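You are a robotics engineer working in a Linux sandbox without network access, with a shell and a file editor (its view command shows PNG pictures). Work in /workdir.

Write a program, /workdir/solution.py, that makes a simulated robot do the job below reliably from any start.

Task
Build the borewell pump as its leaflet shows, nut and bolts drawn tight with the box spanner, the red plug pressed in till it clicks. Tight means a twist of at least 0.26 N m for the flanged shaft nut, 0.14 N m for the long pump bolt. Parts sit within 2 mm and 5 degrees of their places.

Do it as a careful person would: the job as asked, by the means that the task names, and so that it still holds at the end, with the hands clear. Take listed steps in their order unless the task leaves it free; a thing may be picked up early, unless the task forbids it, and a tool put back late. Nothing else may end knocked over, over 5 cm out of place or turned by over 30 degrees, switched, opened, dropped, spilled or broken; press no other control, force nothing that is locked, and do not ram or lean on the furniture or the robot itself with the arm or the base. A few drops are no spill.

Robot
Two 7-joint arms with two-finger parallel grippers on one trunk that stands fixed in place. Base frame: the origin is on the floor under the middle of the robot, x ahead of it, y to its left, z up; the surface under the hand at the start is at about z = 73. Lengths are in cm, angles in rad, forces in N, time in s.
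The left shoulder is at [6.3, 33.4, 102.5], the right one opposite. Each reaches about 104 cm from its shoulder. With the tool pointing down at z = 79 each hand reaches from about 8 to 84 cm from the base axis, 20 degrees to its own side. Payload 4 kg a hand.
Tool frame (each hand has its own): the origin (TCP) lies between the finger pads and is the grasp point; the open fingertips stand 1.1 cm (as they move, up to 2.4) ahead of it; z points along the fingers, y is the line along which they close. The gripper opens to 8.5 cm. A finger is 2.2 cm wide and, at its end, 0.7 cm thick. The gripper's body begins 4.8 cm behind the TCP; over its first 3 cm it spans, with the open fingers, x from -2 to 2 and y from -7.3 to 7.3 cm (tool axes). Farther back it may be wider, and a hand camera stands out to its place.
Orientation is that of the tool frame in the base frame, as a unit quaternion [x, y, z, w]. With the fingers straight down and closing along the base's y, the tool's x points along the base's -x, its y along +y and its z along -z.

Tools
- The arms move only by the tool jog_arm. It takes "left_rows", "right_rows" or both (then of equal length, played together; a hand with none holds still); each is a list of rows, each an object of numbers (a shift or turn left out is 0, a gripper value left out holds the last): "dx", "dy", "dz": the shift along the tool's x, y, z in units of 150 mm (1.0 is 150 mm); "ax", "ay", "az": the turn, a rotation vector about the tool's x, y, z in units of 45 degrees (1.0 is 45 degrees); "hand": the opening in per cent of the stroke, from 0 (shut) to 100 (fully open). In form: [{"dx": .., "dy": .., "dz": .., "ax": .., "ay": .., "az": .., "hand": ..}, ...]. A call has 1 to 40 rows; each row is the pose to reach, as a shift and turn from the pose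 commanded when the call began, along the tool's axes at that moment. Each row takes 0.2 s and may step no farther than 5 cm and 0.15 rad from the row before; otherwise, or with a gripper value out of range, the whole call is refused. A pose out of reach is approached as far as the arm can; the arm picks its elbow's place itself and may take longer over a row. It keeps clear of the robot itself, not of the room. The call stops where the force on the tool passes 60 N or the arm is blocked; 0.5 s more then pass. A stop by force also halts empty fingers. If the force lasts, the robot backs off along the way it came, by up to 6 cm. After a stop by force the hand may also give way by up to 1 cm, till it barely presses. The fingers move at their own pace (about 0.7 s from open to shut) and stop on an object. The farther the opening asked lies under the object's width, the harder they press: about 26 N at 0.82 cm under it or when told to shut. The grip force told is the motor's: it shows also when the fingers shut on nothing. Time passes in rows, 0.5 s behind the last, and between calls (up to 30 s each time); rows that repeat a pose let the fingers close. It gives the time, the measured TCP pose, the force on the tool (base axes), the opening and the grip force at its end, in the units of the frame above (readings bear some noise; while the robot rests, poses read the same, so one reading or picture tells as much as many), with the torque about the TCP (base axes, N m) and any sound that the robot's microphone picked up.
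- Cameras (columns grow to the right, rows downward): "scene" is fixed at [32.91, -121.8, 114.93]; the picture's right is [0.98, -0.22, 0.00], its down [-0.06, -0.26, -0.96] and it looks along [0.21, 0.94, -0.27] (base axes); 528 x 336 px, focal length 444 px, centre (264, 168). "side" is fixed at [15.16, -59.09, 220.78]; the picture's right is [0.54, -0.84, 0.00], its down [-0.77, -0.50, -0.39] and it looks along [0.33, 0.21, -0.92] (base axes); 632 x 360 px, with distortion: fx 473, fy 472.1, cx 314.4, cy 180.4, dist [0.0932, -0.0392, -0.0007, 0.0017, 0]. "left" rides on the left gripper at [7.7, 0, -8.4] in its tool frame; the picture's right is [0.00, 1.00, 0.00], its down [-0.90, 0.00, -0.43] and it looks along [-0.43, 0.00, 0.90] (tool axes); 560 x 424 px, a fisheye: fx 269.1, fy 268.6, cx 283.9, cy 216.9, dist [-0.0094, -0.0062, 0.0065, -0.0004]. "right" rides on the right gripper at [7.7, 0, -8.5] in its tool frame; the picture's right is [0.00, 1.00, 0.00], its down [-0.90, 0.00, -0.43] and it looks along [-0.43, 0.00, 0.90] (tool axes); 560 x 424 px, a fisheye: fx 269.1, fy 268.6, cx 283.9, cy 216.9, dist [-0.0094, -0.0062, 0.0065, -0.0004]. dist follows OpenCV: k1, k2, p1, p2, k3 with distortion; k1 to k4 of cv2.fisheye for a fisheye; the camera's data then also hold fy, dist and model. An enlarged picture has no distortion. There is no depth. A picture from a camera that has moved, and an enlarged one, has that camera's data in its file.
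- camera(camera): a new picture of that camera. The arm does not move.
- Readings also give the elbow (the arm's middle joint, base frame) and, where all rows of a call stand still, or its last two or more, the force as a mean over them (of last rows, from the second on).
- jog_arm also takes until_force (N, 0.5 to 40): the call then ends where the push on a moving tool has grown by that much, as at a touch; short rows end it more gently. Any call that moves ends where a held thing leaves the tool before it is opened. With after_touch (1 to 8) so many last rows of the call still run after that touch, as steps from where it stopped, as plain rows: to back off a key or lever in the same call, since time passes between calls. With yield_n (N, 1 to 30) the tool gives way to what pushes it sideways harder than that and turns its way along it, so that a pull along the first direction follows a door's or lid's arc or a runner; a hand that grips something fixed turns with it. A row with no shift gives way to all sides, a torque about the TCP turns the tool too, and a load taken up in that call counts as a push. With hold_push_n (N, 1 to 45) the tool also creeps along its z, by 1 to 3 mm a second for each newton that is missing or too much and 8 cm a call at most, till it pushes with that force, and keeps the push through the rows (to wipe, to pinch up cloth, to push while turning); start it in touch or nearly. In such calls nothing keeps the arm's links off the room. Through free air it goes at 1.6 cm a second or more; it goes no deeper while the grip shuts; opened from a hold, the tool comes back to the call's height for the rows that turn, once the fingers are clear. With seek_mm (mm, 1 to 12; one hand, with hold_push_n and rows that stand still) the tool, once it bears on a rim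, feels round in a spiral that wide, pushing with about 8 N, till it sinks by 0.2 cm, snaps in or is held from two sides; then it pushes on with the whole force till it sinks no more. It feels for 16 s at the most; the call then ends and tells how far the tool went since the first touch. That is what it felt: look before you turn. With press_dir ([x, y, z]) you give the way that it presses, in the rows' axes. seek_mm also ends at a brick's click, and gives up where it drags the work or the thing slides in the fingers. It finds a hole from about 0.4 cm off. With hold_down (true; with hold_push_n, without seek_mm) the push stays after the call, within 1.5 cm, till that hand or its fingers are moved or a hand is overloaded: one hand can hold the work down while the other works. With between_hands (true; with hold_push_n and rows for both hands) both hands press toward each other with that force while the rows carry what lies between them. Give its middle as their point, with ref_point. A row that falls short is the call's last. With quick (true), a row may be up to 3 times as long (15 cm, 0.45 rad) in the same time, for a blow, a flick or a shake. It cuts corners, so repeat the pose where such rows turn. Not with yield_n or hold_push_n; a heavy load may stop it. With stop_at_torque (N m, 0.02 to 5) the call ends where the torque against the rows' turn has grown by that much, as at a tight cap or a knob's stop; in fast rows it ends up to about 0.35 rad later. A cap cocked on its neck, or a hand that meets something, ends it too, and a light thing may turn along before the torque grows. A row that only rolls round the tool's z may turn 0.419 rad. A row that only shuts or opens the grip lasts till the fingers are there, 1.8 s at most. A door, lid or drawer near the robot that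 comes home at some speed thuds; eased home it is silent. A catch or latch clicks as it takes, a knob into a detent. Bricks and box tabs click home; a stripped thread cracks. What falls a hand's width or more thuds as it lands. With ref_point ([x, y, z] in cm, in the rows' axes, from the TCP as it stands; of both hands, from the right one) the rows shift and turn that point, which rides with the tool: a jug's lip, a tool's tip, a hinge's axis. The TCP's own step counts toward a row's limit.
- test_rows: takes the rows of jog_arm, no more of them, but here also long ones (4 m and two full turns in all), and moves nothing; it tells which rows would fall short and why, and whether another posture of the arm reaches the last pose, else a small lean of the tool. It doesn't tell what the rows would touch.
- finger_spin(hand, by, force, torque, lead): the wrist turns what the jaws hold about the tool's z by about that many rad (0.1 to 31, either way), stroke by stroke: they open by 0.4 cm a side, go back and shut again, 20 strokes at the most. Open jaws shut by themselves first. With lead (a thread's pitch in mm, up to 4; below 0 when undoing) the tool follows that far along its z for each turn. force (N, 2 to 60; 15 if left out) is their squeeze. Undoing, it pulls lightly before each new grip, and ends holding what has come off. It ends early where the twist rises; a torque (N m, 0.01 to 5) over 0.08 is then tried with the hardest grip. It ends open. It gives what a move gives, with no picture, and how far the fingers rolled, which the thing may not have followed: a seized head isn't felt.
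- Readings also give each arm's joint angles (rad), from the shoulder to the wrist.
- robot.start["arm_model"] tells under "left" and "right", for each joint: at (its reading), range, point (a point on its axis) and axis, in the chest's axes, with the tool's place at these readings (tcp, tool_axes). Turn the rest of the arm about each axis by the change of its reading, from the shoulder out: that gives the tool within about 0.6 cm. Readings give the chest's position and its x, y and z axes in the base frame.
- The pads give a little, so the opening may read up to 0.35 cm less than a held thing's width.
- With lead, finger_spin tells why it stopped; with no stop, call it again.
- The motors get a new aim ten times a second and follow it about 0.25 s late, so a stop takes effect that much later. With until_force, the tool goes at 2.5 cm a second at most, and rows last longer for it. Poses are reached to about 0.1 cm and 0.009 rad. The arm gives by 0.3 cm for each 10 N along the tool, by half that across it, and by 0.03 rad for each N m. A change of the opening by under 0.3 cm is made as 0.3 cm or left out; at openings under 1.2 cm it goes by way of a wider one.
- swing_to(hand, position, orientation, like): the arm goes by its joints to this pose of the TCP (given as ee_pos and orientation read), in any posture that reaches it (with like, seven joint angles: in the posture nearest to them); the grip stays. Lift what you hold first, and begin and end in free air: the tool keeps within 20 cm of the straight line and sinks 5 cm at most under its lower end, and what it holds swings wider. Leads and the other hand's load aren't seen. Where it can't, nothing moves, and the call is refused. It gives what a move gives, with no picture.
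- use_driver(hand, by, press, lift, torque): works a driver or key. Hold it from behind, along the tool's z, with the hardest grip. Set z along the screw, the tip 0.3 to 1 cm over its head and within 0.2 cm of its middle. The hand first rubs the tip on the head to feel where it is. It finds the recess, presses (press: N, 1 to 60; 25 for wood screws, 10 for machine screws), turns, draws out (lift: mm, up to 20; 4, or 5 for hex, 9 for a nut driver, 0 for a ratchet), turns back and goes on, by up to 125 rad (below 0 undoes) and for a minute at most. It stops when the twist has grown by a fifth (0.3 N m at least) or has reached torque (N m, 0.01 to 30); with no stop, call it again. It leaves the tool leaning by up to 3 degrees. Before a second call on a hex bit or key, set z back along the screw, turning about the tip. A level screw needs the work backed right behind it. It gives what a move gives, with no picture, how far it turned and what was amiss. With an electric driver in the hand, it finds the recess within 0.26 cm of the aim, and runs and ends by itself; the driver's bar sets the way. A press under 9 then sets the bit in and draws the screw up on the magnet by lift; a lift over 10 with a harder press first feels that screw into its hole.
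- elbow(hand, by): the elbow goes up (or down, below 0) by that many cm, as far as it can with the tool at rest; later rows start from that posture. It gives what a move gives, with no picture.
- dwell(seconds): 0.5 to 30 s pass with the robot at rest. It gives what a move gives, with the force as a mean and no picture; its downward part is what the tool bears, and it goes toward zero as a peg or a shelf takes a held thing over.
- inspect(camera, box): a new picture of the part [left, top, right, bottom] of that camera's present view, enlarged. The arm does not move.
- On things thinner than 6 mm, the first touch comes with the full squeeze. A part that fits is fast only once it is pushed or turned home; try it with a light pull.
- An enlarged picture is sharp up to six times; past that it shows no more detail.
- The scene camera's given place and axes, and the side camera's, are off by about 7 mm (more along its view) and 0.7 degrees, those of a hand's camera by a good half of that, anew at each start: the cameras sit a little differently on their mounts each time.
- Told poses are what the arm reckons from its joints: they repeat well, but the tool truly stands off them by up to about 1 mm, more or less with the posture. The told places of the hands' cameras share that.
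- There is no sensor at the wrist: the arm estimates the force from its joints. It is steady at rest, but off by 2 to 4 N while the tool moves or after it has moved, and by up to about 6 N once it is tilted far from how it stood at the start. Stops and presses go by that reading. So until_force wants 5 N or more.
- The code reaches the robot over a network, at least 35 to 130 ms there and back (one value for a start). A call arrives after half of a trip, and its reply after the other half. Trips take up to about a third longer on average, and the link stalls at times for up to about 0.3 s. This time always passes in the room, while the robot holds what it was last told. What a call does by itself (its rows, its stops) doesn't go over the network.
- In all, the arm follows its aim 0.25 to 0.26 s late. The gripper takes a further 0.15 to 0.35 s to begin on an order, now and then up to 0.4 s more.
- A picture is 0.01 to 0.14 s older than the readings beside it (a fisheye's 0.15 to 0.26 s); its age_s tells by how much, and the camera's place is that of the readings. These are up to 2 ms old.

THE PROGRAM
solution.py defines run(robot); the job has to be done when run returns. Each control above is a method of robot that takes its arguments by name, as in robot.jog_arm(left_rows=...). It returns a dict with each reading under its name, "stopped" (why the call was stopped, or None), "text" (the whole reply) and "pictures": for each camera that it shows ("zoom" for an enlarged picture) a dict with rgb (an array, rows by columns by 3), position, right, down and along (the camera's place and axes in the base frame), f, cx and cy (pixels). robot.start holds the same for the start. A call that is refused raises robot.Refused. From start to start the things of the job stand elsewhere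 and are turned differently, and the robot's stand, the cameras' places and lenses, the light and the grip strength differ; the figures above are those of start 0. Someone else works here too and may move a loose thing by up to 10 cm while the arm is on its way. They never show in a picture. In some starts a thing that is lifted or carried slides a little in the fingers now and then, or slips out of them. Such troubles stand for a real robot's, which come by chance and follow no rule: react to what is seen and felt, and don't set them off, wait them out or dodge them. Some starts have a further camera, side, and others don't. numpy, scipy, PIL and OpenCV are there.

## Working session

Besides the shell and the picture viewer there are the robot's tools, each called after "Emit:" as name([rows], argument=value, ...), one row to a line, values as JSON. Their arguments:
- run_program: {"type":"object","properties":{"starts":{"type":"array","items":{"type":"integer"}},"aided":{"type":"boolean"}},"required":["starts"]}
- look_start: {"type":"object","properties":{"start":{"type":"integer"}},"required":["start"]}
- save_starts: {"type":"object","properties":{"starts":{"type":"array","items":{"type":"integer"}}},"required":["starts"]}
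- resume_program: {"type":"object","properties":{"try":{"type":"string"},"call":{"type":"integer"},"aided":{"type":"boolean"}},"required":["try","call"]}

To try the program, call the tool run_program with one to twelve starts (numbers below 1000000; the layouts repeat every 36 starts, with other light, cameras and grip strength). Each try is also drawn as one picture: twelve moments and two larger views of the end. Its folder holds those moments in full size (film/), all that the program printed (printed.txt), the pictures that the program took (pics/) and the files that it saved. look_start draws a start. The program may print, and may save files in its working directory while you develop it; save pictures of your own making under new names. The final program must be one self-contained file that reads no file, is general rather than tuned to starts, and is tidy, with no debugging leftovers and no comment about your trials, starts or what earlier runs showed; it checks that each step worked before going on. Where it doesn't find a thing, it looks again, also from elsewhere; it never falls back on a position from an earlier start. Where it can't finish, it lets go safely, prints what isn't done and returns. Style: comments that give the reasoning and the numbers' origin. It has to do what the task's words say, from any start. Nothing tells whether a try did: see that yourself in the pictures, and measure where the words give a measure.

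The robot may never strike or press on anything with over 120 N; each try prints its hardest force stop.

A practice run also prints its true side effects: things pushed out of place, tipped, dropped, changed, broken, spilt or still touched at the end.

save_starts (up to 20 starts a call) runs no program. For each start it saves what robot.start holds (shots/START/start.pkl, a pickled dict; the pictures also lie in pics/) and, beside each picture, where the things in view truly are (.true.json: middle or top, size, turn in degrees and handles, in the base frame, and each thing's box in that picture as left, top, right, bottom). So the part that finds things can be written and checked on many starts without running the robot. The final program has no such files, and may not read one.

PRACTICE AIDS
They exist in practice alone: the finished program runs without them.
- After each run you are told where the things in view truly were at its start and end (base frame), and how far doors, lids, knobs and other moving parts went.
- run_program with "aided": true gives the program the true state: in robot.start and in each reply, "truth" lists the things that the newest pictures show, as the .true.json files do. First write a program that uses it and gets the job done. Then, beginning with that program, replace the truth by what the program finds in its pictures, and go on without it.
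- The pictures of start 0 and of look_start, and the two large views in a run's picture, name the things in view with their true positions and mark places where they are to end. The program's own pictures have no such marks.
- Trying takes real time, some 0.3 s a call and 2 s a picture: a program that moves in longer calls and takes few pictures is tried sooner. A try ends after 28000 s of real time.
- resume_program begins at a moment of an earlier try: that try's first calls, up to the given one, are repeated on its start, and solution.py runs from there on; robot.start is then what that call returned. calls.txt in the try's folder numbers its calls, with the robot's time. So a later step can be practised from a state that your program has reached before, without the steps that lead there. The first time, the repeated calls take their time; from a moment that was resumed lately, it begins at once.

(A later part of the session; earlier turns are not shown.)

```bash
cd /workdir && cat src/e_calib.py src/f_survey.py src/g_room.py src/h_arm.py
```

```text
def calibrate(hand, base):
    """Finds how the hand's camera truly sits, from views of the base with the hand turned and
    leaned in several ways: only the true mount makes them all agree. Gives the base's pose."""
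    views = []
    for turn, lean in ((60, 25), (90, 0), (30, 48), (0, 25), (-35, 25), (-60, 48), (-70, 25), (-90, 0), (0, 0)):
        tool = hand.facing(base.p + 5 * UP, 27, turn * DEG, lean * DEG)
        if hand.bend(tool) is not None:
            hand.travel(tool)
            views.append(hand.look(base.p + 5 * UP, 8.5))
    for span, loose in ((2.6, 0.6), (0.4, 0.3)):
        fits = []
        for view in views:
            view.cam = view.told @ hand.fix
            guesses = [base.moved(k * loose * unit(view.cam.p - base.p)) for k in range(-3, 4)]
            fit = locate(view, BASE.shape, guesses, span, leeway(loose, 1.0), 3)
            if fit.score > 0.4:
                # The told pose of the tool is itself off by some 0.5 mm and 0.07 degrees.
                noise = fit.cov + leeway(0.05, 0.07) ** 2
                fits.append((view.told, view.cam.inv() @ fit.pose, np.linalg.inv(np.linalg.cholesky(noise))))
        if len(fits) < 4:
            raise Trouble('the base does not show clearly enough to set the camera by')

        def unpack(x):
            return Pose(x[:3], spin(x[3:6])), Pose(base.p + x[6:9], about_z(base.yaw + x[9]))

        def misfit(x):
            fix, pose = unpack(x)
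            prior = x[:6] / np.repeat([0.6, 0.6 * DEG], 3)  # How far the cameras are said to be off.
            return np.concatenate([prior] + [white @ (told @ fix @ seen).beyond(pose) for told, seen, white in fits])

        hand.fix, base = unpack(least_squares(misfit, np.zeros(10), loss='soft_l1', f_scale=2).x)
    return base


# ---------------------------------------------------------------- finding things by their colour

GRAIN = 0.2  # cm per cell of the maps.


def blank(image, points, value=0):
    """Fills the hull of these pixels."""
    cv2.fillConvexPoly(image, cv2.convexHull(np.int32(np.rint(points))), value)


class Survey:
    """Maps of the table from a round of pictures, out to the reach of the arm."""

    def __init__(self, views, table):
        self.views, self.table = views, table
        self.cells = np.dstack(np.meshgrid(np.arange(15, 97, GRAIN), np.arange(-95, 40, GRAIN), 0.0))
        self.open = [np.ones(view.rgb.shape[:2], np.float32) for view in views]
        self.tints = []
        for view in views:
            log = np.log(view.smooth(0.6))
            tint = np.dstack([log[..., 0] - log[..., 1], log[..., 2] - log[..., 1], log[..., 1]])
            uv, weight = self.lookup(view, table)
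            under = cv2.remap(tint, uv, None, cv2.INTER_LINEAR)
            self.tints.append(tint - np.median(under[weight > 0.1], axis=0))  # Most of it is bare table.
        # How unlike the table each pixel is: wood varies far more in brightness than in hue.
        self.odd = [np.linalg.norm(tint / np.float32([0.03, 0.04, 0.3]), axis=2) for tint in self.tints]
        # Things are sought only on the table top: within the hull of the widest stretch of wood.
        wood = np.uint8(self.mosaic([np.float32(odd < 3) for odd in self.odd], table) > 0.6)
        stretches, _ = cv2.findContours(cv2.erode(wood, None, iterations=4), cv2.RETR_EXTERNAL, cv2.CHAIN_APPROX_NONE)
        hull = cv2.convexHull(max(stretches, key=cv2.contourArea))
        self.free = cv2.fillConvexPoly(0 * wood, hull, 1)
        self.edge = np.float32(hull * GRAIN + self.cells[0, 0, :2])

    def lookup(self, view, z):
        """The pixel of each cell at height z, and how well the view shows it."""
        places = self.cells[2::5, 2::5] + z * UP
        flat = places.reshape(-1, 3)
        weight = view.shows(flat) * np.clip(1 - np.hypot(*(flat - view.cam.p)[:, :2].T) / 42, 0, 1) ** 2
        return [cv2.resize(np.float32(a), self.cells.shape[1::-1])
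                for a in (view.project(places), cv2.erode(weight.reshape(places.shape[:2]), None))]

    def mosaic(self, images, z):
        total, weights = 0, 1e-4
        for view, image, unhidden in zip(self.views, images, self.open):
            uv, weight = self.lookup(view, z)
            weight *= cv2.remap(unhidden, uv, None, cv2.INTER_LINEAR)
            total, weights = total + weight * cv2.remap(image, uv, None, cv2.INTER_LINEAR), weights + weight
        return total / weights

    def likeness(self, colour, z):
        """Per cell, the share of the pictures in which it has this colour rather than the table's."""
        spread = np.float32(np.abs(colour) * 0.15 + [0.035, 0.035, 0.22])
        owns = [np.linalg.norm((tint - np.float32(colour)) / spread, axis=2) for tint in self.tints]
        return self.mosaic([np.clip((odd - own) / 1.5, 0, 1) * np.clip(3.2 - own, 0, 1)
                            for odd, own in zip(self.odd, owns)], z)

    def claim(self, thing):
        """Marks a thing as explained: nothing else is sought where it stands, nor in its pixels."""
        for pose, bulk in thing.blocks:
            foot = pose(outline(bulk, 0.3))
            foot = np.vstack(np.linspace(foot, np.roll(foot, 1, axis=0), 8))  # The lens bends long sides.
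            corners = np.vstack([foot, foot + (bulk[3] + 0.2) * pose.R[:, 2]])
            blank(self.free, (corners - self.cells[0, 0])[:, :2] / GRAIN)
            for view, unhidden in zip(self.views, self.open):
                blank(unhidden, view.project(corners))

    def sightings(self, kind, count=1, lift=0.0, least=0.2, bulk=None):
        """The best places where the kind's colour fills its outline (or that of another bulk)
        and bare wood surrounds it."""
        bulk, face = (bulk, bulk[3]) if bulk else (kind.bulk, kind.face)
        like = self.likeness(kind.colour, self.table + lift + face) * self.free
        around = like + 0.5 * self.mosaic([np.clip(odd - 2.5, 0, 1) for odd in self.odd], self.table) * self.free
        half = int((math.hypot(*bulk[:2]) + bulk[2] + 2.5) / GRAIN)
        grid = np.dstack(np.meshgrid(*[np.arange(-half, half + 1) * GRAIN] * 2, 0.0))
        yaws = np.arange(-45, 45 if kind is LEAFLET else 135, 4 if bulk[1] else 180) * DEG
        scores = []
        for yaw in yaws:
            local = grid @ about_z(yaw)
            out = outside(local, bulk)
            inside, band = out <= 0, (out > 0.7) & (out < 2.2)
            if kind is LEAFLET:  # Only its foot is sought; the rest of the board rises behind that.
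                band &= local[..., 0] < bulk[0]
            scores.append(cv2.filter2D(like, -1, inside / inside.sum()) - cv2.filter2D(around, -1, band / band.sum()))
        best, found = np.max(scores, axis=0), []
        while len(found) < count and best.max() > least:
            cell = np.unravel_index(best.argmax(), best.shape)
            yaw = yaws[np.argmax([score[cell] for score in scores])]
            found.append(Pose(self.cells[cell] + (self.table + lift) * UP, about_z(yaw)))
            found[-1].score = best.max()
            best[outside(found[-1].inv()(self.cells), bulk) < bulk[2] + 1] = -1
        return found

    def standing(self, kind, count):
        return [] if kind in LONG else self.sightings(kind, count)

    def fallen(self, kind, count):
        """Rough poses of things of this kind that lie on their sides."""
        flat = spin([0, kind.rests[0] * DEG, 0])
        if kind is SPANNER:  # Its handle shows best.
            return [pose @ Pose([0, -8.7, 0.8], spin([-math.pi / 2, 0, 0]))
                    for pose in self.sightings(kind, count, least=0.1, bulk=(3.2, 0.8, 0, 1.2))]
        bulk = (0, 8, 0.3, 0.6) if kind is BOLT else (0, 0, math.sqrt(kind.radius * kind.height / 2), kind.radius)
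        return [kind.resting(pose.p, pose.R @ about_z(math.pi / 2) @ flat)
                for pose in self.sightings(kind, count, least=0.05, bulk=bulk)]

    def fixture(self, kind):
        """A big thing that stays put: found by its colour, then set right by its edges."""
        for pose in self.sightings(kind):
            fits = [refine(self.views, kind.shape, pose @ Pose([0, y, 0]), leeway([1, 1, 0], [0, 0, 4]), 0.6)
                    for y in (-0.8, 0, 0.8)]
            best = max(fits, key=lambda fit: fit.score).pose
            return Thing(kind, refine(self.views, kind.shape, best, leeway([1, 1, 0], [0, 0, 4]), 0.3).pose)
        raise Trouble(f'the {kind.name} is nowhere to be seen')


# ---------------------------------------------------------------- keeping clear of things

def skin(low, high, gap):
    """Points on the faces of a box."""
    ticks = [np.linspace(a, b, int((b - a) / gap) + 2) for a, b in zip(low, high)]
    grid = np.stack(np.meshgrid(*ticks), -1).reshape(-1, 3)
    return grid[((grid == low) | (grid == high)).any(1)]


def hand_skin(opening):
    """Points on the hand, in the tool frame: finger, links and palm, then cameras and wrist."""
    h, tip = opening / 2, fingertip(opening)
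    crank = 0.58 - math.asin((h - 0.56) / 5.715)  # The outer link runs from the finger's heel to a crank.
    link = np.linspace((0, h + 2.57, tip - 5.3), (0, 3.06 + 3.17 * math.cos(crank), -9 + 3.17 * math.sin(crank)), 6)
    half = np.vstack([skin((-1.1, h, tip - 0.7), (1.1, h + 0.7, tip), 0.4),
                      skin((-1.1, h, tip - 3.8), (1.1, h + 1.3, tip - 0.7), 0.6),
                      skin((-1.4, h, tip - 5.5), (1.4, h + 3.2, tip - 3.8), 0.8),
                      *[skin(joint - (1.1, 1.8, 0.8), joint + (1.1, 0.8, 0.8), 1.2) for joint in link],
                      skin((-2, 0, -10), (2, 4.3, -4.8), 1.0), skin((-6, 0, -12.5), (-3.5, 2.5, -7.8), 1.3),
                      skin((3.5, 0, -12.8), (10.5, 1.9, -7.6), 1.3), skin((3.5, 0, -17.5), (8.7, 5.2, -12.8), 1.3)])
    wrist = [outline((0, 0, 4.8)) - z * UP for z in np.arange(9.5, WRIST + 5, 1.3)]
    return np.vstack([half, half * [1, -1, 1], *wrist])


def grasp_skin(width):
    """Points on the hand both as it comes down round a thing of this width and as it holds it."""
    return np.vstack([hand_skin(width + GAPE), hand_skin(width)])


GAPE = 1.6  # The jaws come down this much wider than the thing.
FIST = hand_skin(0)
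RUN_UP = 0.5  # A push begins this far from the part.


def pushes(kind):
    """Tool poses from which the shut fingertips push a part, standing at the origin, along x.
    They keep a flat side ahead and may lean over the part; the straightest come first."""
    pads = FIST[:, 2] > fingertip(0) - 3.7
    for fore, side in sorted(itertools.product((0, 15, 30, 40, 48, 55), (0, -10, 10, -20, 20, -33, 33)), key=np.linalg.norm):
        for quarter in range(4):
            R = spin([0, fore * DEG, 0]) @ spin([side * DEG, 0, 0]) @ hand_axes(quarter * 90 * DEG, 0)
            pose = Pose([0, 0, 0.3 - (FIST @ R[2]).min()], R)  # The hand stays 3 mm over the table.
            pose = pose.moved(-pose([0, 0, (1.0 - pose.p[2]) / R[2, 2]]) * [1, 1, 0])  # Centred 1 cm up.
            x, y, z = pose(FIST).T
            if pads[z.argmin()]:
                touch = x[pads & (z < kind.height + 0.3)].max() + kind.radius  # The part's middle as it is pushed.
                if (np.hypot(x - touch - RUN_UP / 2, y) > kind.radius + RUN_UP)[~pads & (z < kind.height + 0.3)].all():
                    yield pose.moved([-touch - RUN_UP, 0, 0])


class Room:
    """The things on the table. All of them stand on it, so a map of heights tells what is free."""
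    CORNER, CELLS = np.array([-10.0, -130.0]), (1100, 750)

    def __init__(self):
        self.table = 73.0  # As told; the base's measured place replaces it.
        self.edge = None  # The outline of the table top, as far as it was seen.
        self.things = []

    def inside(self, point):
        """How far a place lies within the table top."""
        return cv2.pointPolygonTest(self.edge, (float(point[0]), float(point[1])), True)

    def heights(self, margin, floor=0.0, but=None):
        """The map, with each thing grown by a margin and nothing lower than `floor` over the table.
        Tall things are grown wider still: they may lean by 2 degrees."""
        tops = np.full(self.CELLS, self.table + floor, np.float32)
        blocks = []
        for pose, bulk in (block for thing in self.things if thing is not but for block in thing.blocks):
            foot = outline(bulk, margin + 0.035 * max(bulk[3] * pose.R[2, 2] - 5, 0))
            blocks.append(pose(np.vstack([foot - margin * UP, foot + (bulk[3] + margin) * UP])))
        for corners in sorted(blocks, key=lambda corners: corners[:, 2].max()):
            if corners[:, 2].max() > self.table + floor:
                blank(tops, (corners[:, :2] - self.CORNER) / GRAIN, corners[:, 2].max())
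        return tops

    def shortfall(self, tops, points):
        """By how much the points have to rise to clear the map."""
        col, row = np.clip(np.rint((points[:, :2] - self.CORNER) / GRAIN), 0, np.array(self.CELLS[::-1]) - 1).astype(int).T
        return (tops[row, col] - points[:, 2]).max()


# ---------------------------------------------------------------- moving among the things

EASY = 60 * DEG  # Turned so far from straight out, a leaning hand keeps the wrist clear of its limits.
ABOUT = 125 * DEG  # A hand that leans away from its camera is turned so far; then the arm has reach to spare.


class Arm(Hand):
    """A hand that finds its way through the room, with or without a load."""

    def __init__(self, robot, side, room):
        super().__init__(robot, side)
        self.room = room
        self.load = None  # What the fingers hold, with its pose in the tool frame.
        self.taken = None  # The same thing as it stood before it was picked up.
        self.held = 0.0  # The jaws' opening on it.

    def body(self, pose, points):
        """The given points of the tool, and the underside of the forearm, at this pose."""
        wrist = pose.p - WRIST * pose.R[:, 2]
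        line = wrist + np.outer(np.arange(0, FOREARM, 1.2), unit(self.shoulder - wrist))
        across = unit(np.cross(self.shoulder - wrist, UP))
        return np.vstack([pose(points)] + [line + 4 * side * across - 5.5 * UP for side in (-1, 0, 1)])

    def awkward(self, pose):
        """A cost for the arm's posture at a pose; infinite out of reach."""
        bend = self.bend(pose)
        if bend is None:
            return math.inf
        turn = (self.heading(pose) - self.bearing(pose.p)) * self.inward
        easy = EASY if pose.R[2, 0] > -0.15 else ABOUT
        return abs(turn - easy) + 5 * max(0.4 - bend, 0) + 10 * max(abs(turn) - easy - 35 * DEG, 0)

    def station(self, bearing, distance, height=35.0):
        """The tool pose for a picture straight down, from a place given from the shoulder."""
        eye = self.shoulder + distance * level(bearing)
        return self.aimed(np.r_[eye[:2], self.room.table + height], bearing + EASY * self.inward)

    def facing(self, point, distance, turn, lean):
        """The tool pose whose camera has a point in the middle of its picture, this far off."""
        R = hand_axes(self.bearing(point) + turn * self.inward, lean)
        return Pose(point - R @ self.mount([0, 0, distance]), R)

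    def vantages(self, thing, point, distance):
        """Two tool poses with a free view of a thing: one as steep and close as can be, and one
        that sees it from some 40 degrees off that."""
        tops, points, free = self.room.heights(1.0, 1.0, thing), hand_skin(STROKE), []
        for extra, lean, turn in itertools.product((0, 5, 12, 22), (25, 40, 55, 70, -10), range(-90, 121, 30)):
            pose = self.facing(point, distance + extra, turn * DEG, lean * DEG)
            if self.awkward(pose) < 4 and self.room.shortfall(tops, self.body(pose, points)) <= 0:
                ray = pose.R @ self.mount.R[:, 2]
                hidden = self.room.shortfall(tops, point - np.outer(np.arange(3, distance, 0.5), ray)) > 0
                free.append((extra + 2 * self.awkward(pose) + 30 * hidden, ray, pose))
        if not free:
            raise Trouble(f'the {thing.kind.name} lies where the camera cannot go')
        _, steep, first = min(free, key=lambda way: way[0] + 20 * math.acos(min(-way[1][2], 1)))
        return first, min(free, key=lambda way: way[0] + 60 * abs(way[1] @ steep - math.cos(40 * DEG)))[2]

    @property
    def berth(self):
        """A pose out to the arm's own side, clear of the work and of the other arm."""
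        return self.station(-20 * DEG * self.inward, 45, 42)

    def route(self, start, goal, opening, load):
        """Poses from start to goal that keep 1.5 cm from everything, and pass over the tallest
        loose part anywhere, since these may have been moved. None if the arm cannot get there."""
        points = hand_skin(opening)
        if load is not None:
            points = np.vstack([points, load.hull])
        tops = self.room.heights(1.5, HEAD.height + 1.2)
        for bow in (0, 6, 12, 20):  # Where the straight way is out of reach, it bows in toward the shoulder.
            corners = [start, *(end.moved(-bow * level(self.bearing(end.p))) for end in (start, goal) if bow), goal]
            line = [start] + [pose for a, b in zip(corners, corners[1:]) for pose in self.glide(a, b, 2.0)]
            need = np.array([pose.p[2] + self.room.shortfall(tops, self.body(pose, points)) for pose in line])
            # A load stays as low as it may, so that it has not far to fall.
            need = np.maximum(need, [pose.p[2] for pose in line] if load is None else min(start.p[2], goal.p[2]))
            need = np.maximum(need, np.maximum(np.r_[need[1:], 0], np.r_[0, need[:-1]]))
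            need[0], need[-1] = max(need[0], start.p[2]), max(need[-1], goal.p[2])
            need = np.minimum(np.maximum.accumulate(need), np.maximum.accumulate(need[::-1])[::-1])
            stops = [start] + [pose.moved((z - pose.p[2]) * UP) for pose, z in zip(line, need)] + [goal]
            if all(self.bend(pose) is not None for pose in stops[1:]):
                # The repeated poses at both ends let the lagging arm finish rising before it sets off.
                return [pose for a, b in zip(stops, stops[1:])
                        for pose in self.glide(a, b, 2.5) + [b] * (a is start or b is stops[-2])]
        return None

    def travel(self, goal, opening=None):
        widest = max(self.width, opening or 0)
        for _ in range(3):
            poses = self.route(self.pose, goal, widest, self.load)
            if poses is None:
                raise Trouble('there is no clear way for the hand')
            if self.carry(poses, opening):
                return
        raise Trouble('the arm is held up on its way')

    def carry(self, poses, opening=None, **options):
        """Plays the poses, and notices when the jaws close in on where the load was."""
        arrived = self.follow(poses, opening, **options)
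        if self.load is not None and (self.said('left the tool') or self.width < self.held - 0.5):
            self.load = None
            self.room.things.append(self.taken)  # The first place to look for it is where it came from.
            raise Slipped(f'the {self.taken.kind.name} keeps slipping out of the fingers')
        return arrived

    def ease(self, goal, step=0.3, **options):
        return self.carry(self.glide(self.pose, goal, step), **options)

    def delivery(self, held, target, period):
        """The easiest tool pose that brings a held thing to its target, or to one that looks the same."""
        poses = [target @ Pose([0, 0, 0], about_z(turn)) @ held.inv()
                 for turn in np.arange(0, 2 * math.pi - 0.01, period or 5 * DEG)]
        return min(poses, key=self.awkward)

    def upright(self, target, period):
        """The tool pose that puts the load at the target, with the least turn about its axis
        that makes the two agree but for multiples of `period`."""
        pose = self.pose @ self.load.pose
        turn = (target.inv() @ Pose(pose.p, swing_onto(pose.R[:, 2], UP) @ pose.R)).yaw
        if period:
            turn -= wrap(turn, period)
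        return target @ Pose([0, 0, 0], about_z(turn)) @ self.load.pose.inv()

    def lower(self, goal, force=10):
        """Brings the load over its goal and down, till it touches; gives how far it is short."""
        load = self.load.pose
        self.ease(goal.moved(((self.pose @ load).p[2] - (goal @ load).p[2]) * UP), 1.0)
        self.ease(goal, until_force=force)
        print('   short %.2f' % ((self.measured @ load).p[2] - (goal @ load).p[2]), self.force)
        return (self.measured @ load).p[2] - (goal @ load).p[2]

    def let_go(self, place, **state):
        """Opens the jaws round the load, which now stands at this place."""
        kind, self.load = self.load.kind, None
        self.grip(self.held + (0.6 if kind in (WASHER, BOLT) else 1.0))  # These two have walls close by.
        self.room.things.append(Thing(kind, place, **state))
        return self.room.things[-1]

    def can_push(self, start, goal, tops):
        """Whether the shut hand has room and reach for this straight push, and for the ways to and from it."""
        if not all((self.bend(pose) or 0) > 0.3 and abs(self.heading(pose) - self.bearing(pose.p)) < 150 * DEG
                   for pose in (start, goal)):
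            return False
        return (all(self.room.shortfall(tops, self.body(pose, FIST)) <= 0 for pose in [start] + self.glide(start, goal, 1.5))
                and self.route(self.berth, start, 0, None) and self.route(goal, self.berth, 0, None))
```

```bash
cd /workdir && cat src/i_finder.py src/i_fitter.py
```

```text
# ---------------------------------------------------------------- finding the parts

SEEN = 0.4  # Fits that score less than this are not trusted: true ones reach 0.55 to 0.8.
SURE = 0.6  # A part that scores less may lie otherwise than was thought.
# Where the camera goes for a round of pictures, as bearing (degrees) and distance from the shoulder.
STATIONS = ((0, 48), (22, 66), (45, 45), (-10, 32), (-38, 52), (-20, 68), (3, 68))
PIVOT = 8.5  # The survey finds a fallen bolt by its middle and the spanner by its handle: both lie this far up.


def guesses_at(thing, tilt, table):
    """The poses that a thing may have near its place, if it rests at this tilt."""
    kind = thing.kind
    if kind in LONG:  # The survey has told their line, but not which end is which.
        return [thing.pose.turned(about_z((end + turn) * DEG), thing.pose([0, 0, PIVOT]))
                for end in (0, 180) for turn in np.arange(-6, 7, 1.5) if tilt >= 90]
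    turns = np.arange(0, 360, 6 if tilt >= 90 else 20) if tilt % 180 else np.arange(0, max(kind.period / DEG, 1), 10)
    # The head rolls till one of its lugs is on the table; the nut lies on a flat.
    rolls = {(HEAD, 90): (-32, -16, 0, 16, 32, 90), (HEAD, 124): (-30, 0, 30), (NUT, 116): (30,)}.get((kind, tilt), (0,))
    place = np.r_[thing.middle[:2], thing.pose.p[2] if thing.perched and tilt < 90 else table]
    return [kind.resting(place, about_z(turn * DEG) @ spin([0, tilt * DEG, 0]) @ about_z(roll * DEG))
            for turn in turns for roll in rolls]


def attitude(views, thing, table):
    """The best fit to two pictures among all the ways in which a thing can lie."""
    kind, shape, fits = thing.kind, thing.kind.shape, []
    spread = leeway([0.3, 0.3, 0.02], [3, 3, 4])
    for tilt in (0, 20, *kind.rests):
        found = sorted((slide(views[0], shape, pose, 2.5, spread) for pose in guesses_at(thing, tilt, table)),
                       key=lambda pair: -pair[0])
        tried = []
        for _, pose in found:
            if len(tried) < 4 and all(np.linalg.norm(pose.beyond(other)[3:]) > 25 * DEG for other in tried):
                tried.append(pose)
                pose = refine(views[:1], shape, pose, spread, 0.15).pose
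                # How far along the first line of sight it lies shows in the second picture.
                along = leeway([0.02, 0.02, 0.5], 0, swing_onto(UP, unit(views[0].cam.p - pose.p)))
                pose = locate(views[1], shape, [pose.nudged(along[:, 2] * k) for k in range(-2, 4)], 0.15, along, 1).pose
                pose = refine(views, shape, pose, leeway(0.2, 5), 0.12).pose
                score = np.mean([refine([view], shape, pose, leeway(0.04, 0.5)).score for view in views])
                # Of two fits that match as well, the one that explains more edges is the true one.
                fits.append(((score - 0.3) * sum(len(view.edge_points(shape, pose)[0]) for view in views), Fit(pose, score)))
    print('   study', kind.name, ' '.join('%.0f:%.2f:%.0f' % (fit.pose.tilt / DEG, fit.score, m) for m, fit in sorted(fits, key=lambda pair: -pair[0])[:5]))
    return max(fits, key=lambda pair: pair[0])[1]


class Finder:
    """Keeps track of the things on the table, with the camera of the right arm. That arm does
    the work: only it reaches over the pump with the fingers down."""

    def __init__(self, robot):
        self.robot, self.room = robot, Room()
        self.hand, self.left = Arm(robot, 'right', self.room), Arm(robot, 'left', self.room)
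        self.wanted = [VALVE, *[BOWL] * 4, HEAD, *[IMPELLER] * 4, POPPET, PLUG, WASHER, SLEEVE, NUT,
                       BOLT, BOLT, SPANNER]
        self.base = self.rack = None
        self.tours = 0
        self.dropped = set()  # Kinds of which a part has fallen, and so may lie any way up.

    def tour(self):
        """A round of pictures; each round is taken from places a little off those of the last."""
        turn, rise = ((0, 0), (7, 3), (-7, 0))[self.tours % 3]
        self.tours += 1
        views = []
        for bearing, distance in STATIONS:
            self.hand.travel(self.hand.station((bearing + turn) * DEG, distance - rise, 35 + rise), STROKE)
            views.append(self.hand.look())
        return views

    def set_up(self):
        """Finds what is fixed to the table, sets the camera by the base, and finds the parts."""
        views = self.tour()
        survey = Survey(views, self.room.table)
        self.room.things = [survey.fixture(kind) for kind in (BASE, LEAFLET)]
        self.base = calibrate(self.hand, self.room.things[0].pose)
        self.room.table = self.base.p[2]
        for view in views:
            view.cam = view.told @ self.hand.fix
        survey = Survey(views, self.room.table)
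        self.room.edge = survey.edge
        self.room.things = [Thing(BASE, self.base), survey.fixture(LEAFLET)]
        for thing in self.room.things:
            survey.claim(thing)
        rack = survey.fixture(RACK)
        handles = survey.sightings(SPANNER, lift=0.4, least=0.1)
        survey.claim(rack)
        tray = survey.fixture(TRAY)
        washers = survey.sightings(WASHER, lift=1.5)
        if not handles or not washers:
            raise Trouble('the spanner or the washer is nowhere to be seen')
        # Rack and tray look alike from both ends; the spanner and the washer tell which is which.
        for thing, mark, end in ((rack, handles[0], -1), (tray, washers[0], 1)):
            if thing.pose.inv()(mark.p)[1] * end < 0:
                thing.pose = thing.pose @ Pose([0, 0, 0], about_z(math.pi))
        self.rack = rack.pose
        perches = [(SPANNER, handles[0]), (WASHER, washers[0]), (NUT, tray.pose @ Pose([0, -2.5, 1.2])),
                   *[(BOLT, rack.pose @ Pose([0, y, 0.4])) for y in (1.7, 6.2)]]
        self.room.things += [rack, tray] + [Thing(kind, pose, loose=True, perched=True) for kind, pose in perches]
        self.take_stock(survey)

    def take_stock(self, survey, refuted=()):
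        """Finds the parts that lie on the table, bar at places where a close look has found none."""
        self.room.things = [thing for thing in self.room.things if thing.perched or not thing.loose]
        for thing in self.room.things:
            survey.claim(thing)
        for search, kind in itertools.product((survey.standing, survey.fallen), dict.fromkeys(self.wanted)):
            missing = self.wanted.count(kind) - len(self.spare(kind))
            wrong = [thing.middle[:2] for thing in refuted if thing.kind is kind]
            found = [Thing(kind, pose, loose=True) for pose in search(kind, missing + len(wrong))] if missing else []
            for thing in [thing for thing in found if all(math.dist(thing.middle[:2], p) > 1.5 for p in wrong)][:missing]:
                self.room.things.append(thing)
                survey.claim(thing)
        print('   stock', [(t.kind.name[:4] + '~' * int(t.tipped), *t.middle[:2].round(1)) for t in self.room.things if t.loose and not t.perched])

    def spare(self, kind):
        return [thing for thing in self.room.things if thing.kind is kind and thing.loose]

    def examine(self, thing):
        """Measures an upright thing from close by, and gives the score of the fit."""
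        kind, pose = thing.kind, thing.pose
        yaw = 8 if kind.period else 0
        if kind is BOLT:  # It leans in its hole.
            view = self.hand.look([pose([0, 0, 8]), pose([0, 0, kind.face])], 1.6)
            spread = leeway([0.15, 0.15, 0.1], [2, 2, yaw], pivot=2 * UP)
        else:
            view = self.hand.look(pose([0, 0, kind.face]), max(kind.bulk[:2]) + kind.radius + 1.5)
            spread = leeway([0.3, 0.3, 0.1], [0, 0, yaw])
        view.screen = RACK.shape, self.rack
        turns = np.arange(-30, 30, 10) * DEG if kind.period else [0]
        fit = locate(view, kind.shape, [pose @ Pose([0, 0, 0], about_z(turn)) for turn in turns], 1.4, spread, len(turns))
        if fit.score > SEEN:  # One picture tells depth poorly, but the height that it stands at is known.
            ray = fit.pose([0, 0, kind.face]) - view.cam.p
            thing.pose = fit.pose.moved(ray * (pose.p[2] - fit.pose.p[2]) / ray[2])
        return fit.score

    def study(self, thing):
        """Finds how a thing lies, from two sides; False if it is not there."""
        kind, views = thing.kind, []
        middle, size = (thing.pose([0, 0, PIVOT]), PIVOT) if kind in LONG else (thing.middle, kind.radius + kind.bulk[1])
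        for pose in self.hand.vantages(thing, middle, 16 + size):
            self.hand.travel(pose, STROKE)
            views.append(self.hand.look(middle, size + 2.5))
        fit = attitude(views, thing, self.room.table)
        if fit.score > SEEN - 0.05:
            over = fit.pose(kind.points)[:, 2].min() - self.room.table
            thing.pose = fit.pose.moved(-over * UP * (over < 0.2))  # What is that near the table rests on it.
        return fit.score > SEEN - 0.05


# ---------------------------------------------------------------- taking the parts

HOVER = 6.0  # The hand looks at a thing from this far over its grasp.
SIDEWAYS = np.arange(-45, 61, 5) * DEG  # The leans at which the hand clears the table.


class Fitter(Finder):
    """Takes the parts, after pushing them free or standing them up where that is needed."""

    @staticmethod
    def grasp_at(thing, heading, lean):
        """The tool pose whose pads take the thing, their lowest corners at its `floor` height."""
        R = swing_onto(UP, thing.pose.R[:, 2]) @ hand_axes(heading, lean)
        back = np.clip(1.3 * math.sin(lean), -0.65, 0.65)  # Leaning pads hold more of a low wall near their lower edge.
        point = thing.pose([0, 0, thing.kind.floor + (1.1 - abs(back)) * abs(math.sin(lean))])
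        return Pose(point - R @ [-back, 0, fingertip(thing.kind.width)], R)

    def grasps(self, thing, leans):
        """The clear grasps of an upright thing, each with its cost; the first leans are best."""
        hand, kind, points, found = self.hand, thing.kind, grasp_skin(thing.kind.width), []
        maps = [self.room.heights(margin, -0.6, thing) for margin in (0.15, 0.5, 1.0, 2.0)]
        if kind in (NUT, SPANNER):  # The pads go on two flats.
            headings = thing.pose.yaw + np.arange(0, 6.2, kind.period)
        else:
            headings = hand.bearing(thing.pose.p) + np.arange(-160, 161, 10) * DEG
        for (rank, lean), heading in itertools.product(enumerate(leans), headings):
            grasp = self.grasp_at(thing, heading, lean * DEG)
            cost = (hand.awkward(grasp) + hand.awkward(grasp.moved(HOVER * UP))) / 2 + 0.5 * rank
            if cost < math.inf:
                tight = sum(self.room.shortfall(tops, hand.body(grasp, points)) > 0 for tops in maps)
                if tight < len(maps):
                    found.append((cost + 0.4 * tight ** 2, grasp))
        return sorted(found, key=lambda way: way[0])

    def plan_grasp(self, thing, leans, target):
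        """The best grasp from which the thing can be brought to the target, or None."""
        hand, kind, plans = self.hand, thing.kind, self.grasps(thing, leans)

        def delivery(grasp):
            return hand.delivery(grasp.inv() @ thing.pose, target, kind.period)

        if kind is HEAD:  # Its lugs leave only two ways to set it down.
            plans.sort(key=lambda plan: plan[0] + hand.awkward(delivery(plan[1])))
        for cost, grasp in plans[:30]:
            if (hand.route(grasp, delivery(grasp), kind.width, Thing(kind, grasp.inv() @ thing.pose))
                    and hand.route(hand.pose, grasp.moved(HOVER * UP), STROKE, None)):
                print('   plan', kind.name, 'cost %.1f lean %.0f turn %.0f' % (cost, math.asin(grasp.R[2, 0]) / DEG, (hand.heading(grasp) - hand.bearing(grasp.p)) / DEG))
                return grasp
        return None

    def plan_push(self, thing):
        """The arm, first pose and shift of a push that brings a part out into the open."""
        kind, room, hand = thing.kind, self.room, self.hand
        near, clear, wide = (room.heights(margin, -0.6, thing) for margin in (0.25, 0.7, 1.5))
        points, starts, foot, ways = grasp_skin(kind.width), list(pushes(kind)), np.r_[thing.middle[:2], room.table], []
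        for heading in np.arange(0, 360, 10) * DEG:
            ends = []
            for length in range(3, 26, 2):
                end = Thing(kind, Pose(foot + length * level(heading)))
                if room.shortfall(near, end.pose(outline(kind.bulk, -0.4))) > 0 or room.inside(end.pose.p) < 4:
                    break
                grasps = (self.grasp_at(end, hand.bearing(end.pose.p) + turn * DEG, 35 * DEG) for turn in (-20, 10, 40))
                count = sum(hand.awkward(grasp.moved(HOVER * UP)) < math.inf
                            and room.shortfall(wide, hand.body(grasp, points)) <= 0 for grasp in grasps)
                # Where no single push will do, the next best is one out of the rack's lee and toward the robot.
                lee = max(10 - outside(self.rack.inv()(end.pose.p), RACK.bulk), 0)
                ends.append((length - 4 * count if count else 4 * lee + np.linalg.norm(end.pose.p[:2] - [30, 30]), length))
            ways += [(cost, length, heading) for cost, length in sorted(ends)[:2]]
        tries = [(cost + extra, length, heading, tops) for cost, length, heading in ways for extra, tops in ((0, clear), (15, near))]
        for _, length, heading, tops in sorted(tries, key=lambda way: way[0]):
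            for start, arm in itertools.product(starts, (self.left, hand)):
                start, shift = Pose(foot, about_z(heading)) @ start, (length + RUN_UP) * level(heading)
                if arm.can_push(start, start.moved(shift), tops):
                    print('   push', arm.side, kind.name, thing.pose.p, round(heading / DEG), length, start.R[:, 2], start.R[:, 0], tops is clear, '%.0f' % _)
                    return arm, start, shift
        raise Trouble(f'the {kind.name} cannot be reached')

    def push_out(self, thing):
        """Pushes a part that the hand cannot get round to where it can, with either arm."""
        arm, start, shift = self.plan_push(thing)
        if arm is self.left:
            self.hand.travel(self.hand.berth)
            arm.swing(arm.berth)
        arm.travel(start, 0)
        arm.shift(shift, 0.5, until_force=15)
        thing.pose = thing.pose.moved((arm.pose.p - start.p - RUN_UP * unit(shift)) * [1, 1, 0])
        arm.travel(arm.berth)

    def holds(self, thing):
        """The clear grasps by which a thing can be moved, each with its width. They close level
        and square to its axis, so that leaning the hand tilts the thing by as much."""
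        hand, kind, axis = self.hand, thing.kind, thing.pose.R[:, 2]
        if not thing.tipped:
            return [(grasp, kind.width) for _, grasp in self.grasps(thing, (10, 20, 0, 30, -15, 40, -30, 50, 60))]
        maps, points = [self.room.heights(margin, 0, thing) for margin in (0.1, 0.6)], thing.pose(kind.points)
        headings = (math.atan2(axis[1], axis[0]) + np.array([0, math.pi]) if abs(axis[2]) < 0.98
                    else thing.pose.yaw + np.arange(0, 360, 15) * DEG)
        swept, found = np.vstack([points - down * UP for down in range(4)]), []
        for z, width in kind.waists:
            waist, fingers = thing.pose([0, 0, z]), grasp_skin(width)
            for heading, lean, share in itertools.product(headings, SIDEWAYS, (1, 0.6)):
                # The waist lies as far within the pads' edges as the ground allows.
                deep = share * min(1.1, (waist[2] - points[:, 2].min() - 0.1) / (math.cos(lean) + abs(math.sin(lean))))
                R = hand_axes(heading, lean)
                grasp = Pose(waist + R @ [(1.1 - deep) * np.clip(3 * lean, -1, 1), 0, deep - fingertip(width)], R)
                cost = hand.awkward(grasp) + hand.awkward(grasp.moved(HOVER * UP)) + 3 * (1 - share)
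                if cost < math.inf and self.room.shortfall(maps[0], hand.body(grasp, fingers)) <= 0:
                    x, y, ahead = grasp.inv()(swept).T
                    if not ((np.abs(x) < 1.2) & (np.abs(y) > width / 2 + 0.25) & (ahead < fingertip(width) + 0.1)).any():
                        found.append((cost + 5 * (self.room.shortfall(maps[1], hand.body(grasp, fingers)) > 0), grasp, width))
        return [way[1:] for way in sorted(found, key=lambda way: way[0])]

    def tiltings(self, thing, tilts):
        """The ways to bring a thing to one of these tilts: grasp, width and the hand's last lean."""
        holds = self.holds(thing)
        for tilt in tilts:
            ways = []
            for (grasp, width), sign in itertools.product(holds, (1, -1)):
                out, axis = np.cross(UP, grasp.R[:, 1]), thing.pose.R[:, 2]
                lean = math.asin(grasp.R[2, 0])
                last = lean + wrap(math.atan2(axis @ out, axis[2]) - sign * tilt)
                # A bolt cannot be stood on the table; it has to come upright in the grip that it is fitted with.
                if SIDEWAYS[0] <= last <= (-25 * DEG if thing.kind is BOLT and not tilt else SIDEWAYS[-1]):
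                    # The best grasps come first, but so do leans well within their range.
                    ways.append((max(abs(lean - 0.15), abs(last - 0.15)) + 0.01 * len(ways), grasp, width, last))
            yield from (way[1:] for way in sorted(ways, key=lambda way: way[0])[:12])

    def open_spots(self, thing):
        """Places in easy reach, those first that are farthest from all things and from the table's edge."""
        others = [block for other in self.room.things if other is not thing for block in other.blocks]
        spots = [np.r_[(self.hand.shoulder + distance * level(bearing * DEG))[:2], self.room.table]
                 for distance in range(36, 61, 4) for bearing in range(-40, 60, 6)]
        return sorted(spots, key=lambda spot: 0.05 * np.linalg.norm(spot - thing.middle) - min(
            self.room.inside(spot) - 3, *[outside(pose.inv()(spot), bulk) for pose, bulk in others]))[:12]

    def plan_turn(self, thing, tilts):
        """A grasp, its width and the tool pose that sets the thing down at one of these tilts,
        so that it is upright, or so that the next grasp gets it on."""
        hand, room, kind = self.hand, self.room, thing.kind
        tops, spots = room.heights(1.5, 0, thing), self.open_spots(thing)
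        for grasp, width, lean in self.tiltings(thing, tilts):
            load, fingers = Thing(kind, grasp.inv() @ thing.pose), grasp_skin(width)
            for spot, turn in itertools.product(spots, (90, 60, 120, -90, 30, 0)):
                R = hand_axes(hand.bearing(spot) + turn * DEG, lean)
                laid = Thing(kind, kind.resting(spot + 0.05 * UP, R @ load.pose.R))
                place = laid.pose @ load.pose.inv()
                place = place.moved(max(room.table + 0.15 - place(fingers)[:, 2].min(), 0) * UP)
                if (hand.awkward(place) < 4 and room.shortfall(tops, np.vstack([hand.body(place, fingers), laid.hull + UP])) <= 0
                        and (not laid.tipped or any(self.tiltings(laid, self.next_tilts(laid))))
                        and hand.route(grasp, place, width, load) and hand.route(hand.pose, grasp.moved(HOVER * UP), STROKE, None)):
                    print('   turn', kind.name, 'tilt %.0f -> %.0f' % (thing.pose.tilt / DEG, laid.pose.tilt / DEG), 'lean %.0f -> %.0f' % (math.asin(grasp.R[2, 0]) / DEG, lean / DEG), 'turn', turn, 'at', spot[:2], 'drop %.1f' % ((place @ load.pose).p[2] - laid.pose.p[2]))
                    return grasp, width, place, laid.tipped
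        return None

    @staticmethod
    def next_tilts(thing):
        """One grasp tilts a thing by 100 degrees at the most, so one that is upside down goes by
        way of its side. The squat ones right themselves from 30 degrees."""
        return np.array([90] if thing.pose.tilt > 140 * DEG else [0] if thing.kind in LONG else [0, 15, 30]) * DEG

    def turn(self, thing, tilts):
        """Picks up a thing and sets it down in the open at another tilt; False if there is no way to."""
        hand, plan = self.hand, self.plan_turn(thing, tilts)
        if plan and self.take(thing, *plan[:2]):
            hand.travel(plan[2].moved(UP))
            hand.ease(plan[2], until_force=8)
            hand.let_go(hand.pose @ hand.load.pose, loose=True, perched=thing.kind is SPANNER and not plan[3])
            hand.shift(HOVER * UP)
        return plan is not None

    def take(self, thing, grasp, width):
        """Goes down to the grasp and shuts the jaws; False if they do not close on the thing."""
        hand, kind = self.hand, thing.kind
        hand.travel(grasp.moved(HOVER * UP), width + GAPE)
        # An opening 0.9 cm under the width gives the full squeeze.
        if hand.move(grasp, 0.5, until_force=10) and abs(hand.grip(max(width - 0.9, 0)) - width) < 0.3:
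            pose = hand.pose.inv() @ thing.pose
            hand.load = Thing(kind, pose.moved(-pose([0, 0, kind.floor]) * [0, 1, 0]))  # The jaws centre it.
            hand.taken, hand.held = thing, hand.width
            self.room.things.remove(thing)
            return True
        print('   missed', hand.width, hand.pose.beyond(grasp)[:3])
        hand.grip(width + GAPE)
        hand.shift(HOVER * UP)
        return False

    def fetch(self, kind, leans, target):
        """Finds a part of this kind and takes hold of it."""
        hand, refuted = self.hand, []
        for _ in range(14):
            spare = sorted(self.spare(kind), key=lambda thing: np.linalg.norm(thing.pose.p - hand.shoulder))
            if not spare:
                self.take_stock(Survey(self.tour(), self.room.table), refuted)
                continue
            # Those that are hard to get at are left till last; by then there is more room.
            plans = ((thing, self.plan_grasp(thing, leans, target)) for thing in spare if not thing.tipped)
            thing, grasp = next((plan for plan in plans if plan[1]), (spare[0], None))
            score = 0
            if grasp:
                hand.travel(grasp.moved(HOVER * UP), kind.width + GAPE)
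                score = self.examine(thing)
            if kind in LONG and not thing.tipped:
                there = score > SEEN
            else:
                there = (score > SURE and kind not in self.dropped) or self.study(thing)
            if not there:
                self.room.things.remove(thing)
                refuted.append(thing)
                self.take_stock(Survey(self.tour(), self.room.table), refuted)
                continue
            if not thing.tipped:
                grasp, width = self.plan_grasp(thing, leans, target), kind.width
            else:
                grasp, width, _ = next(self.tiltings(thing, [0] if kind is BOLT else []), (None, 0, 0))
            if grasp:
                if self.take(thing, grasp, width):
                    return
            elif not self.turn(thing, [*self.next_tilts(thing), thing.pose.tilt]):
                self.push_out(thing)
        raise Trouble(f'the {kind.name} could not be found and taken')

    # ------------------------------------------------------------ measuring in the hand

    def measure_load(self, views):
        """Finds how the load sits in the fingers: it may have slid down between the pads, and a
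        long one may have swung about them. Gives its pose in the room, or None if it does not show."""
        hand, kind, view = self.hand, self.hand.load.kind, views[0]
        shape, pose = TUBE if kind is SPANNER else kind.shape, hand.pose @ hand.load.pose
        axes, pivot = about_z(hand.heading(hand.pose)), pose.R[:, 2] * (kind.floor + 0.7)
        shift, span = ([0.2, 0.05, 0.3], 2.2) if kind in LONG else ([0.4, 0.1, 0.3], 0.7)
        spread = leeway(shift, [2, 5, 5 if kind.period else 0], axes, pivot)
        pose = locate(view, shape, [pose.moved(-slid * UP) for slid in (1.05, 0.7, 0, 0.35, -0.35)], span, spread, 3).pose
        # A swing shows only in a few edges, so the first fit is tried against swung ones.
        fit = locate(view, shape, [pose.turned(spin(axes[:, 1] * swing * DEG), pose.p + pivot) for swing in (-3, 0, 3)],
                     0.3, spread, 3)
        fit = refine(views, shape, fit.pose, spread, 0.06)
        return fit.pose if fit.score > SEEN else None

    def sight(self, over, shape, pose, turns=None):
        """Holds the load just short of the tool pose `over`, and measures it and a mark of the
        given shape in one picture, so that the camera's own errors drop out. Gives the mark's
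        pose; its turn is measured too if `turns` to try (in degrees) are given."""
        hand, kind = self.hand, self.hand.load.kind
        for aside in (0, 1.5, -1.5):  # If the load does not show, it is tried against another background.
            back = about_z(hand.heading(over)) @ [max(kind.radius, 1) + 1.2, aside, 0]
            hand.travel(over.moved(-back))
            held = hand.pose @ hand.load.pose
            if kind in LONG:  # One picture for its whole length, and a sharper one for its tip and the mark.
                views = [hand.look([held.p, held([0, 0, kind.floor])], 2.0),
                         hand.look([held.p + back - 2.4 * UP, held.p + back, held([0, 0, 1.5])], 1.5)]
            else:
                views = [hand.look(held([0, 0, kind.height / 4]) + 0.3 * back, max(kind.bulk[:2]) + kind.radius + 2.5)]
            held = self.measure_load(views)
            if held:
                break
        else:
            raise Trouble(f'the {kind.name} does not show in the fingers')
        hand.load.pose = hand.pose.inv() @ held
        views[-1].screen = kind.shape, held
        guesses = [pose @ Pose([0, 0, 0], about_z(turn * DEG)) for turn in turns or [0]]
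        return locate(views[-1], shape, guesses, 0.4, leeway([0.1, 0.1, 0.06], [0, 0, 5 if turns else 0]), len(guesses)).pose
```

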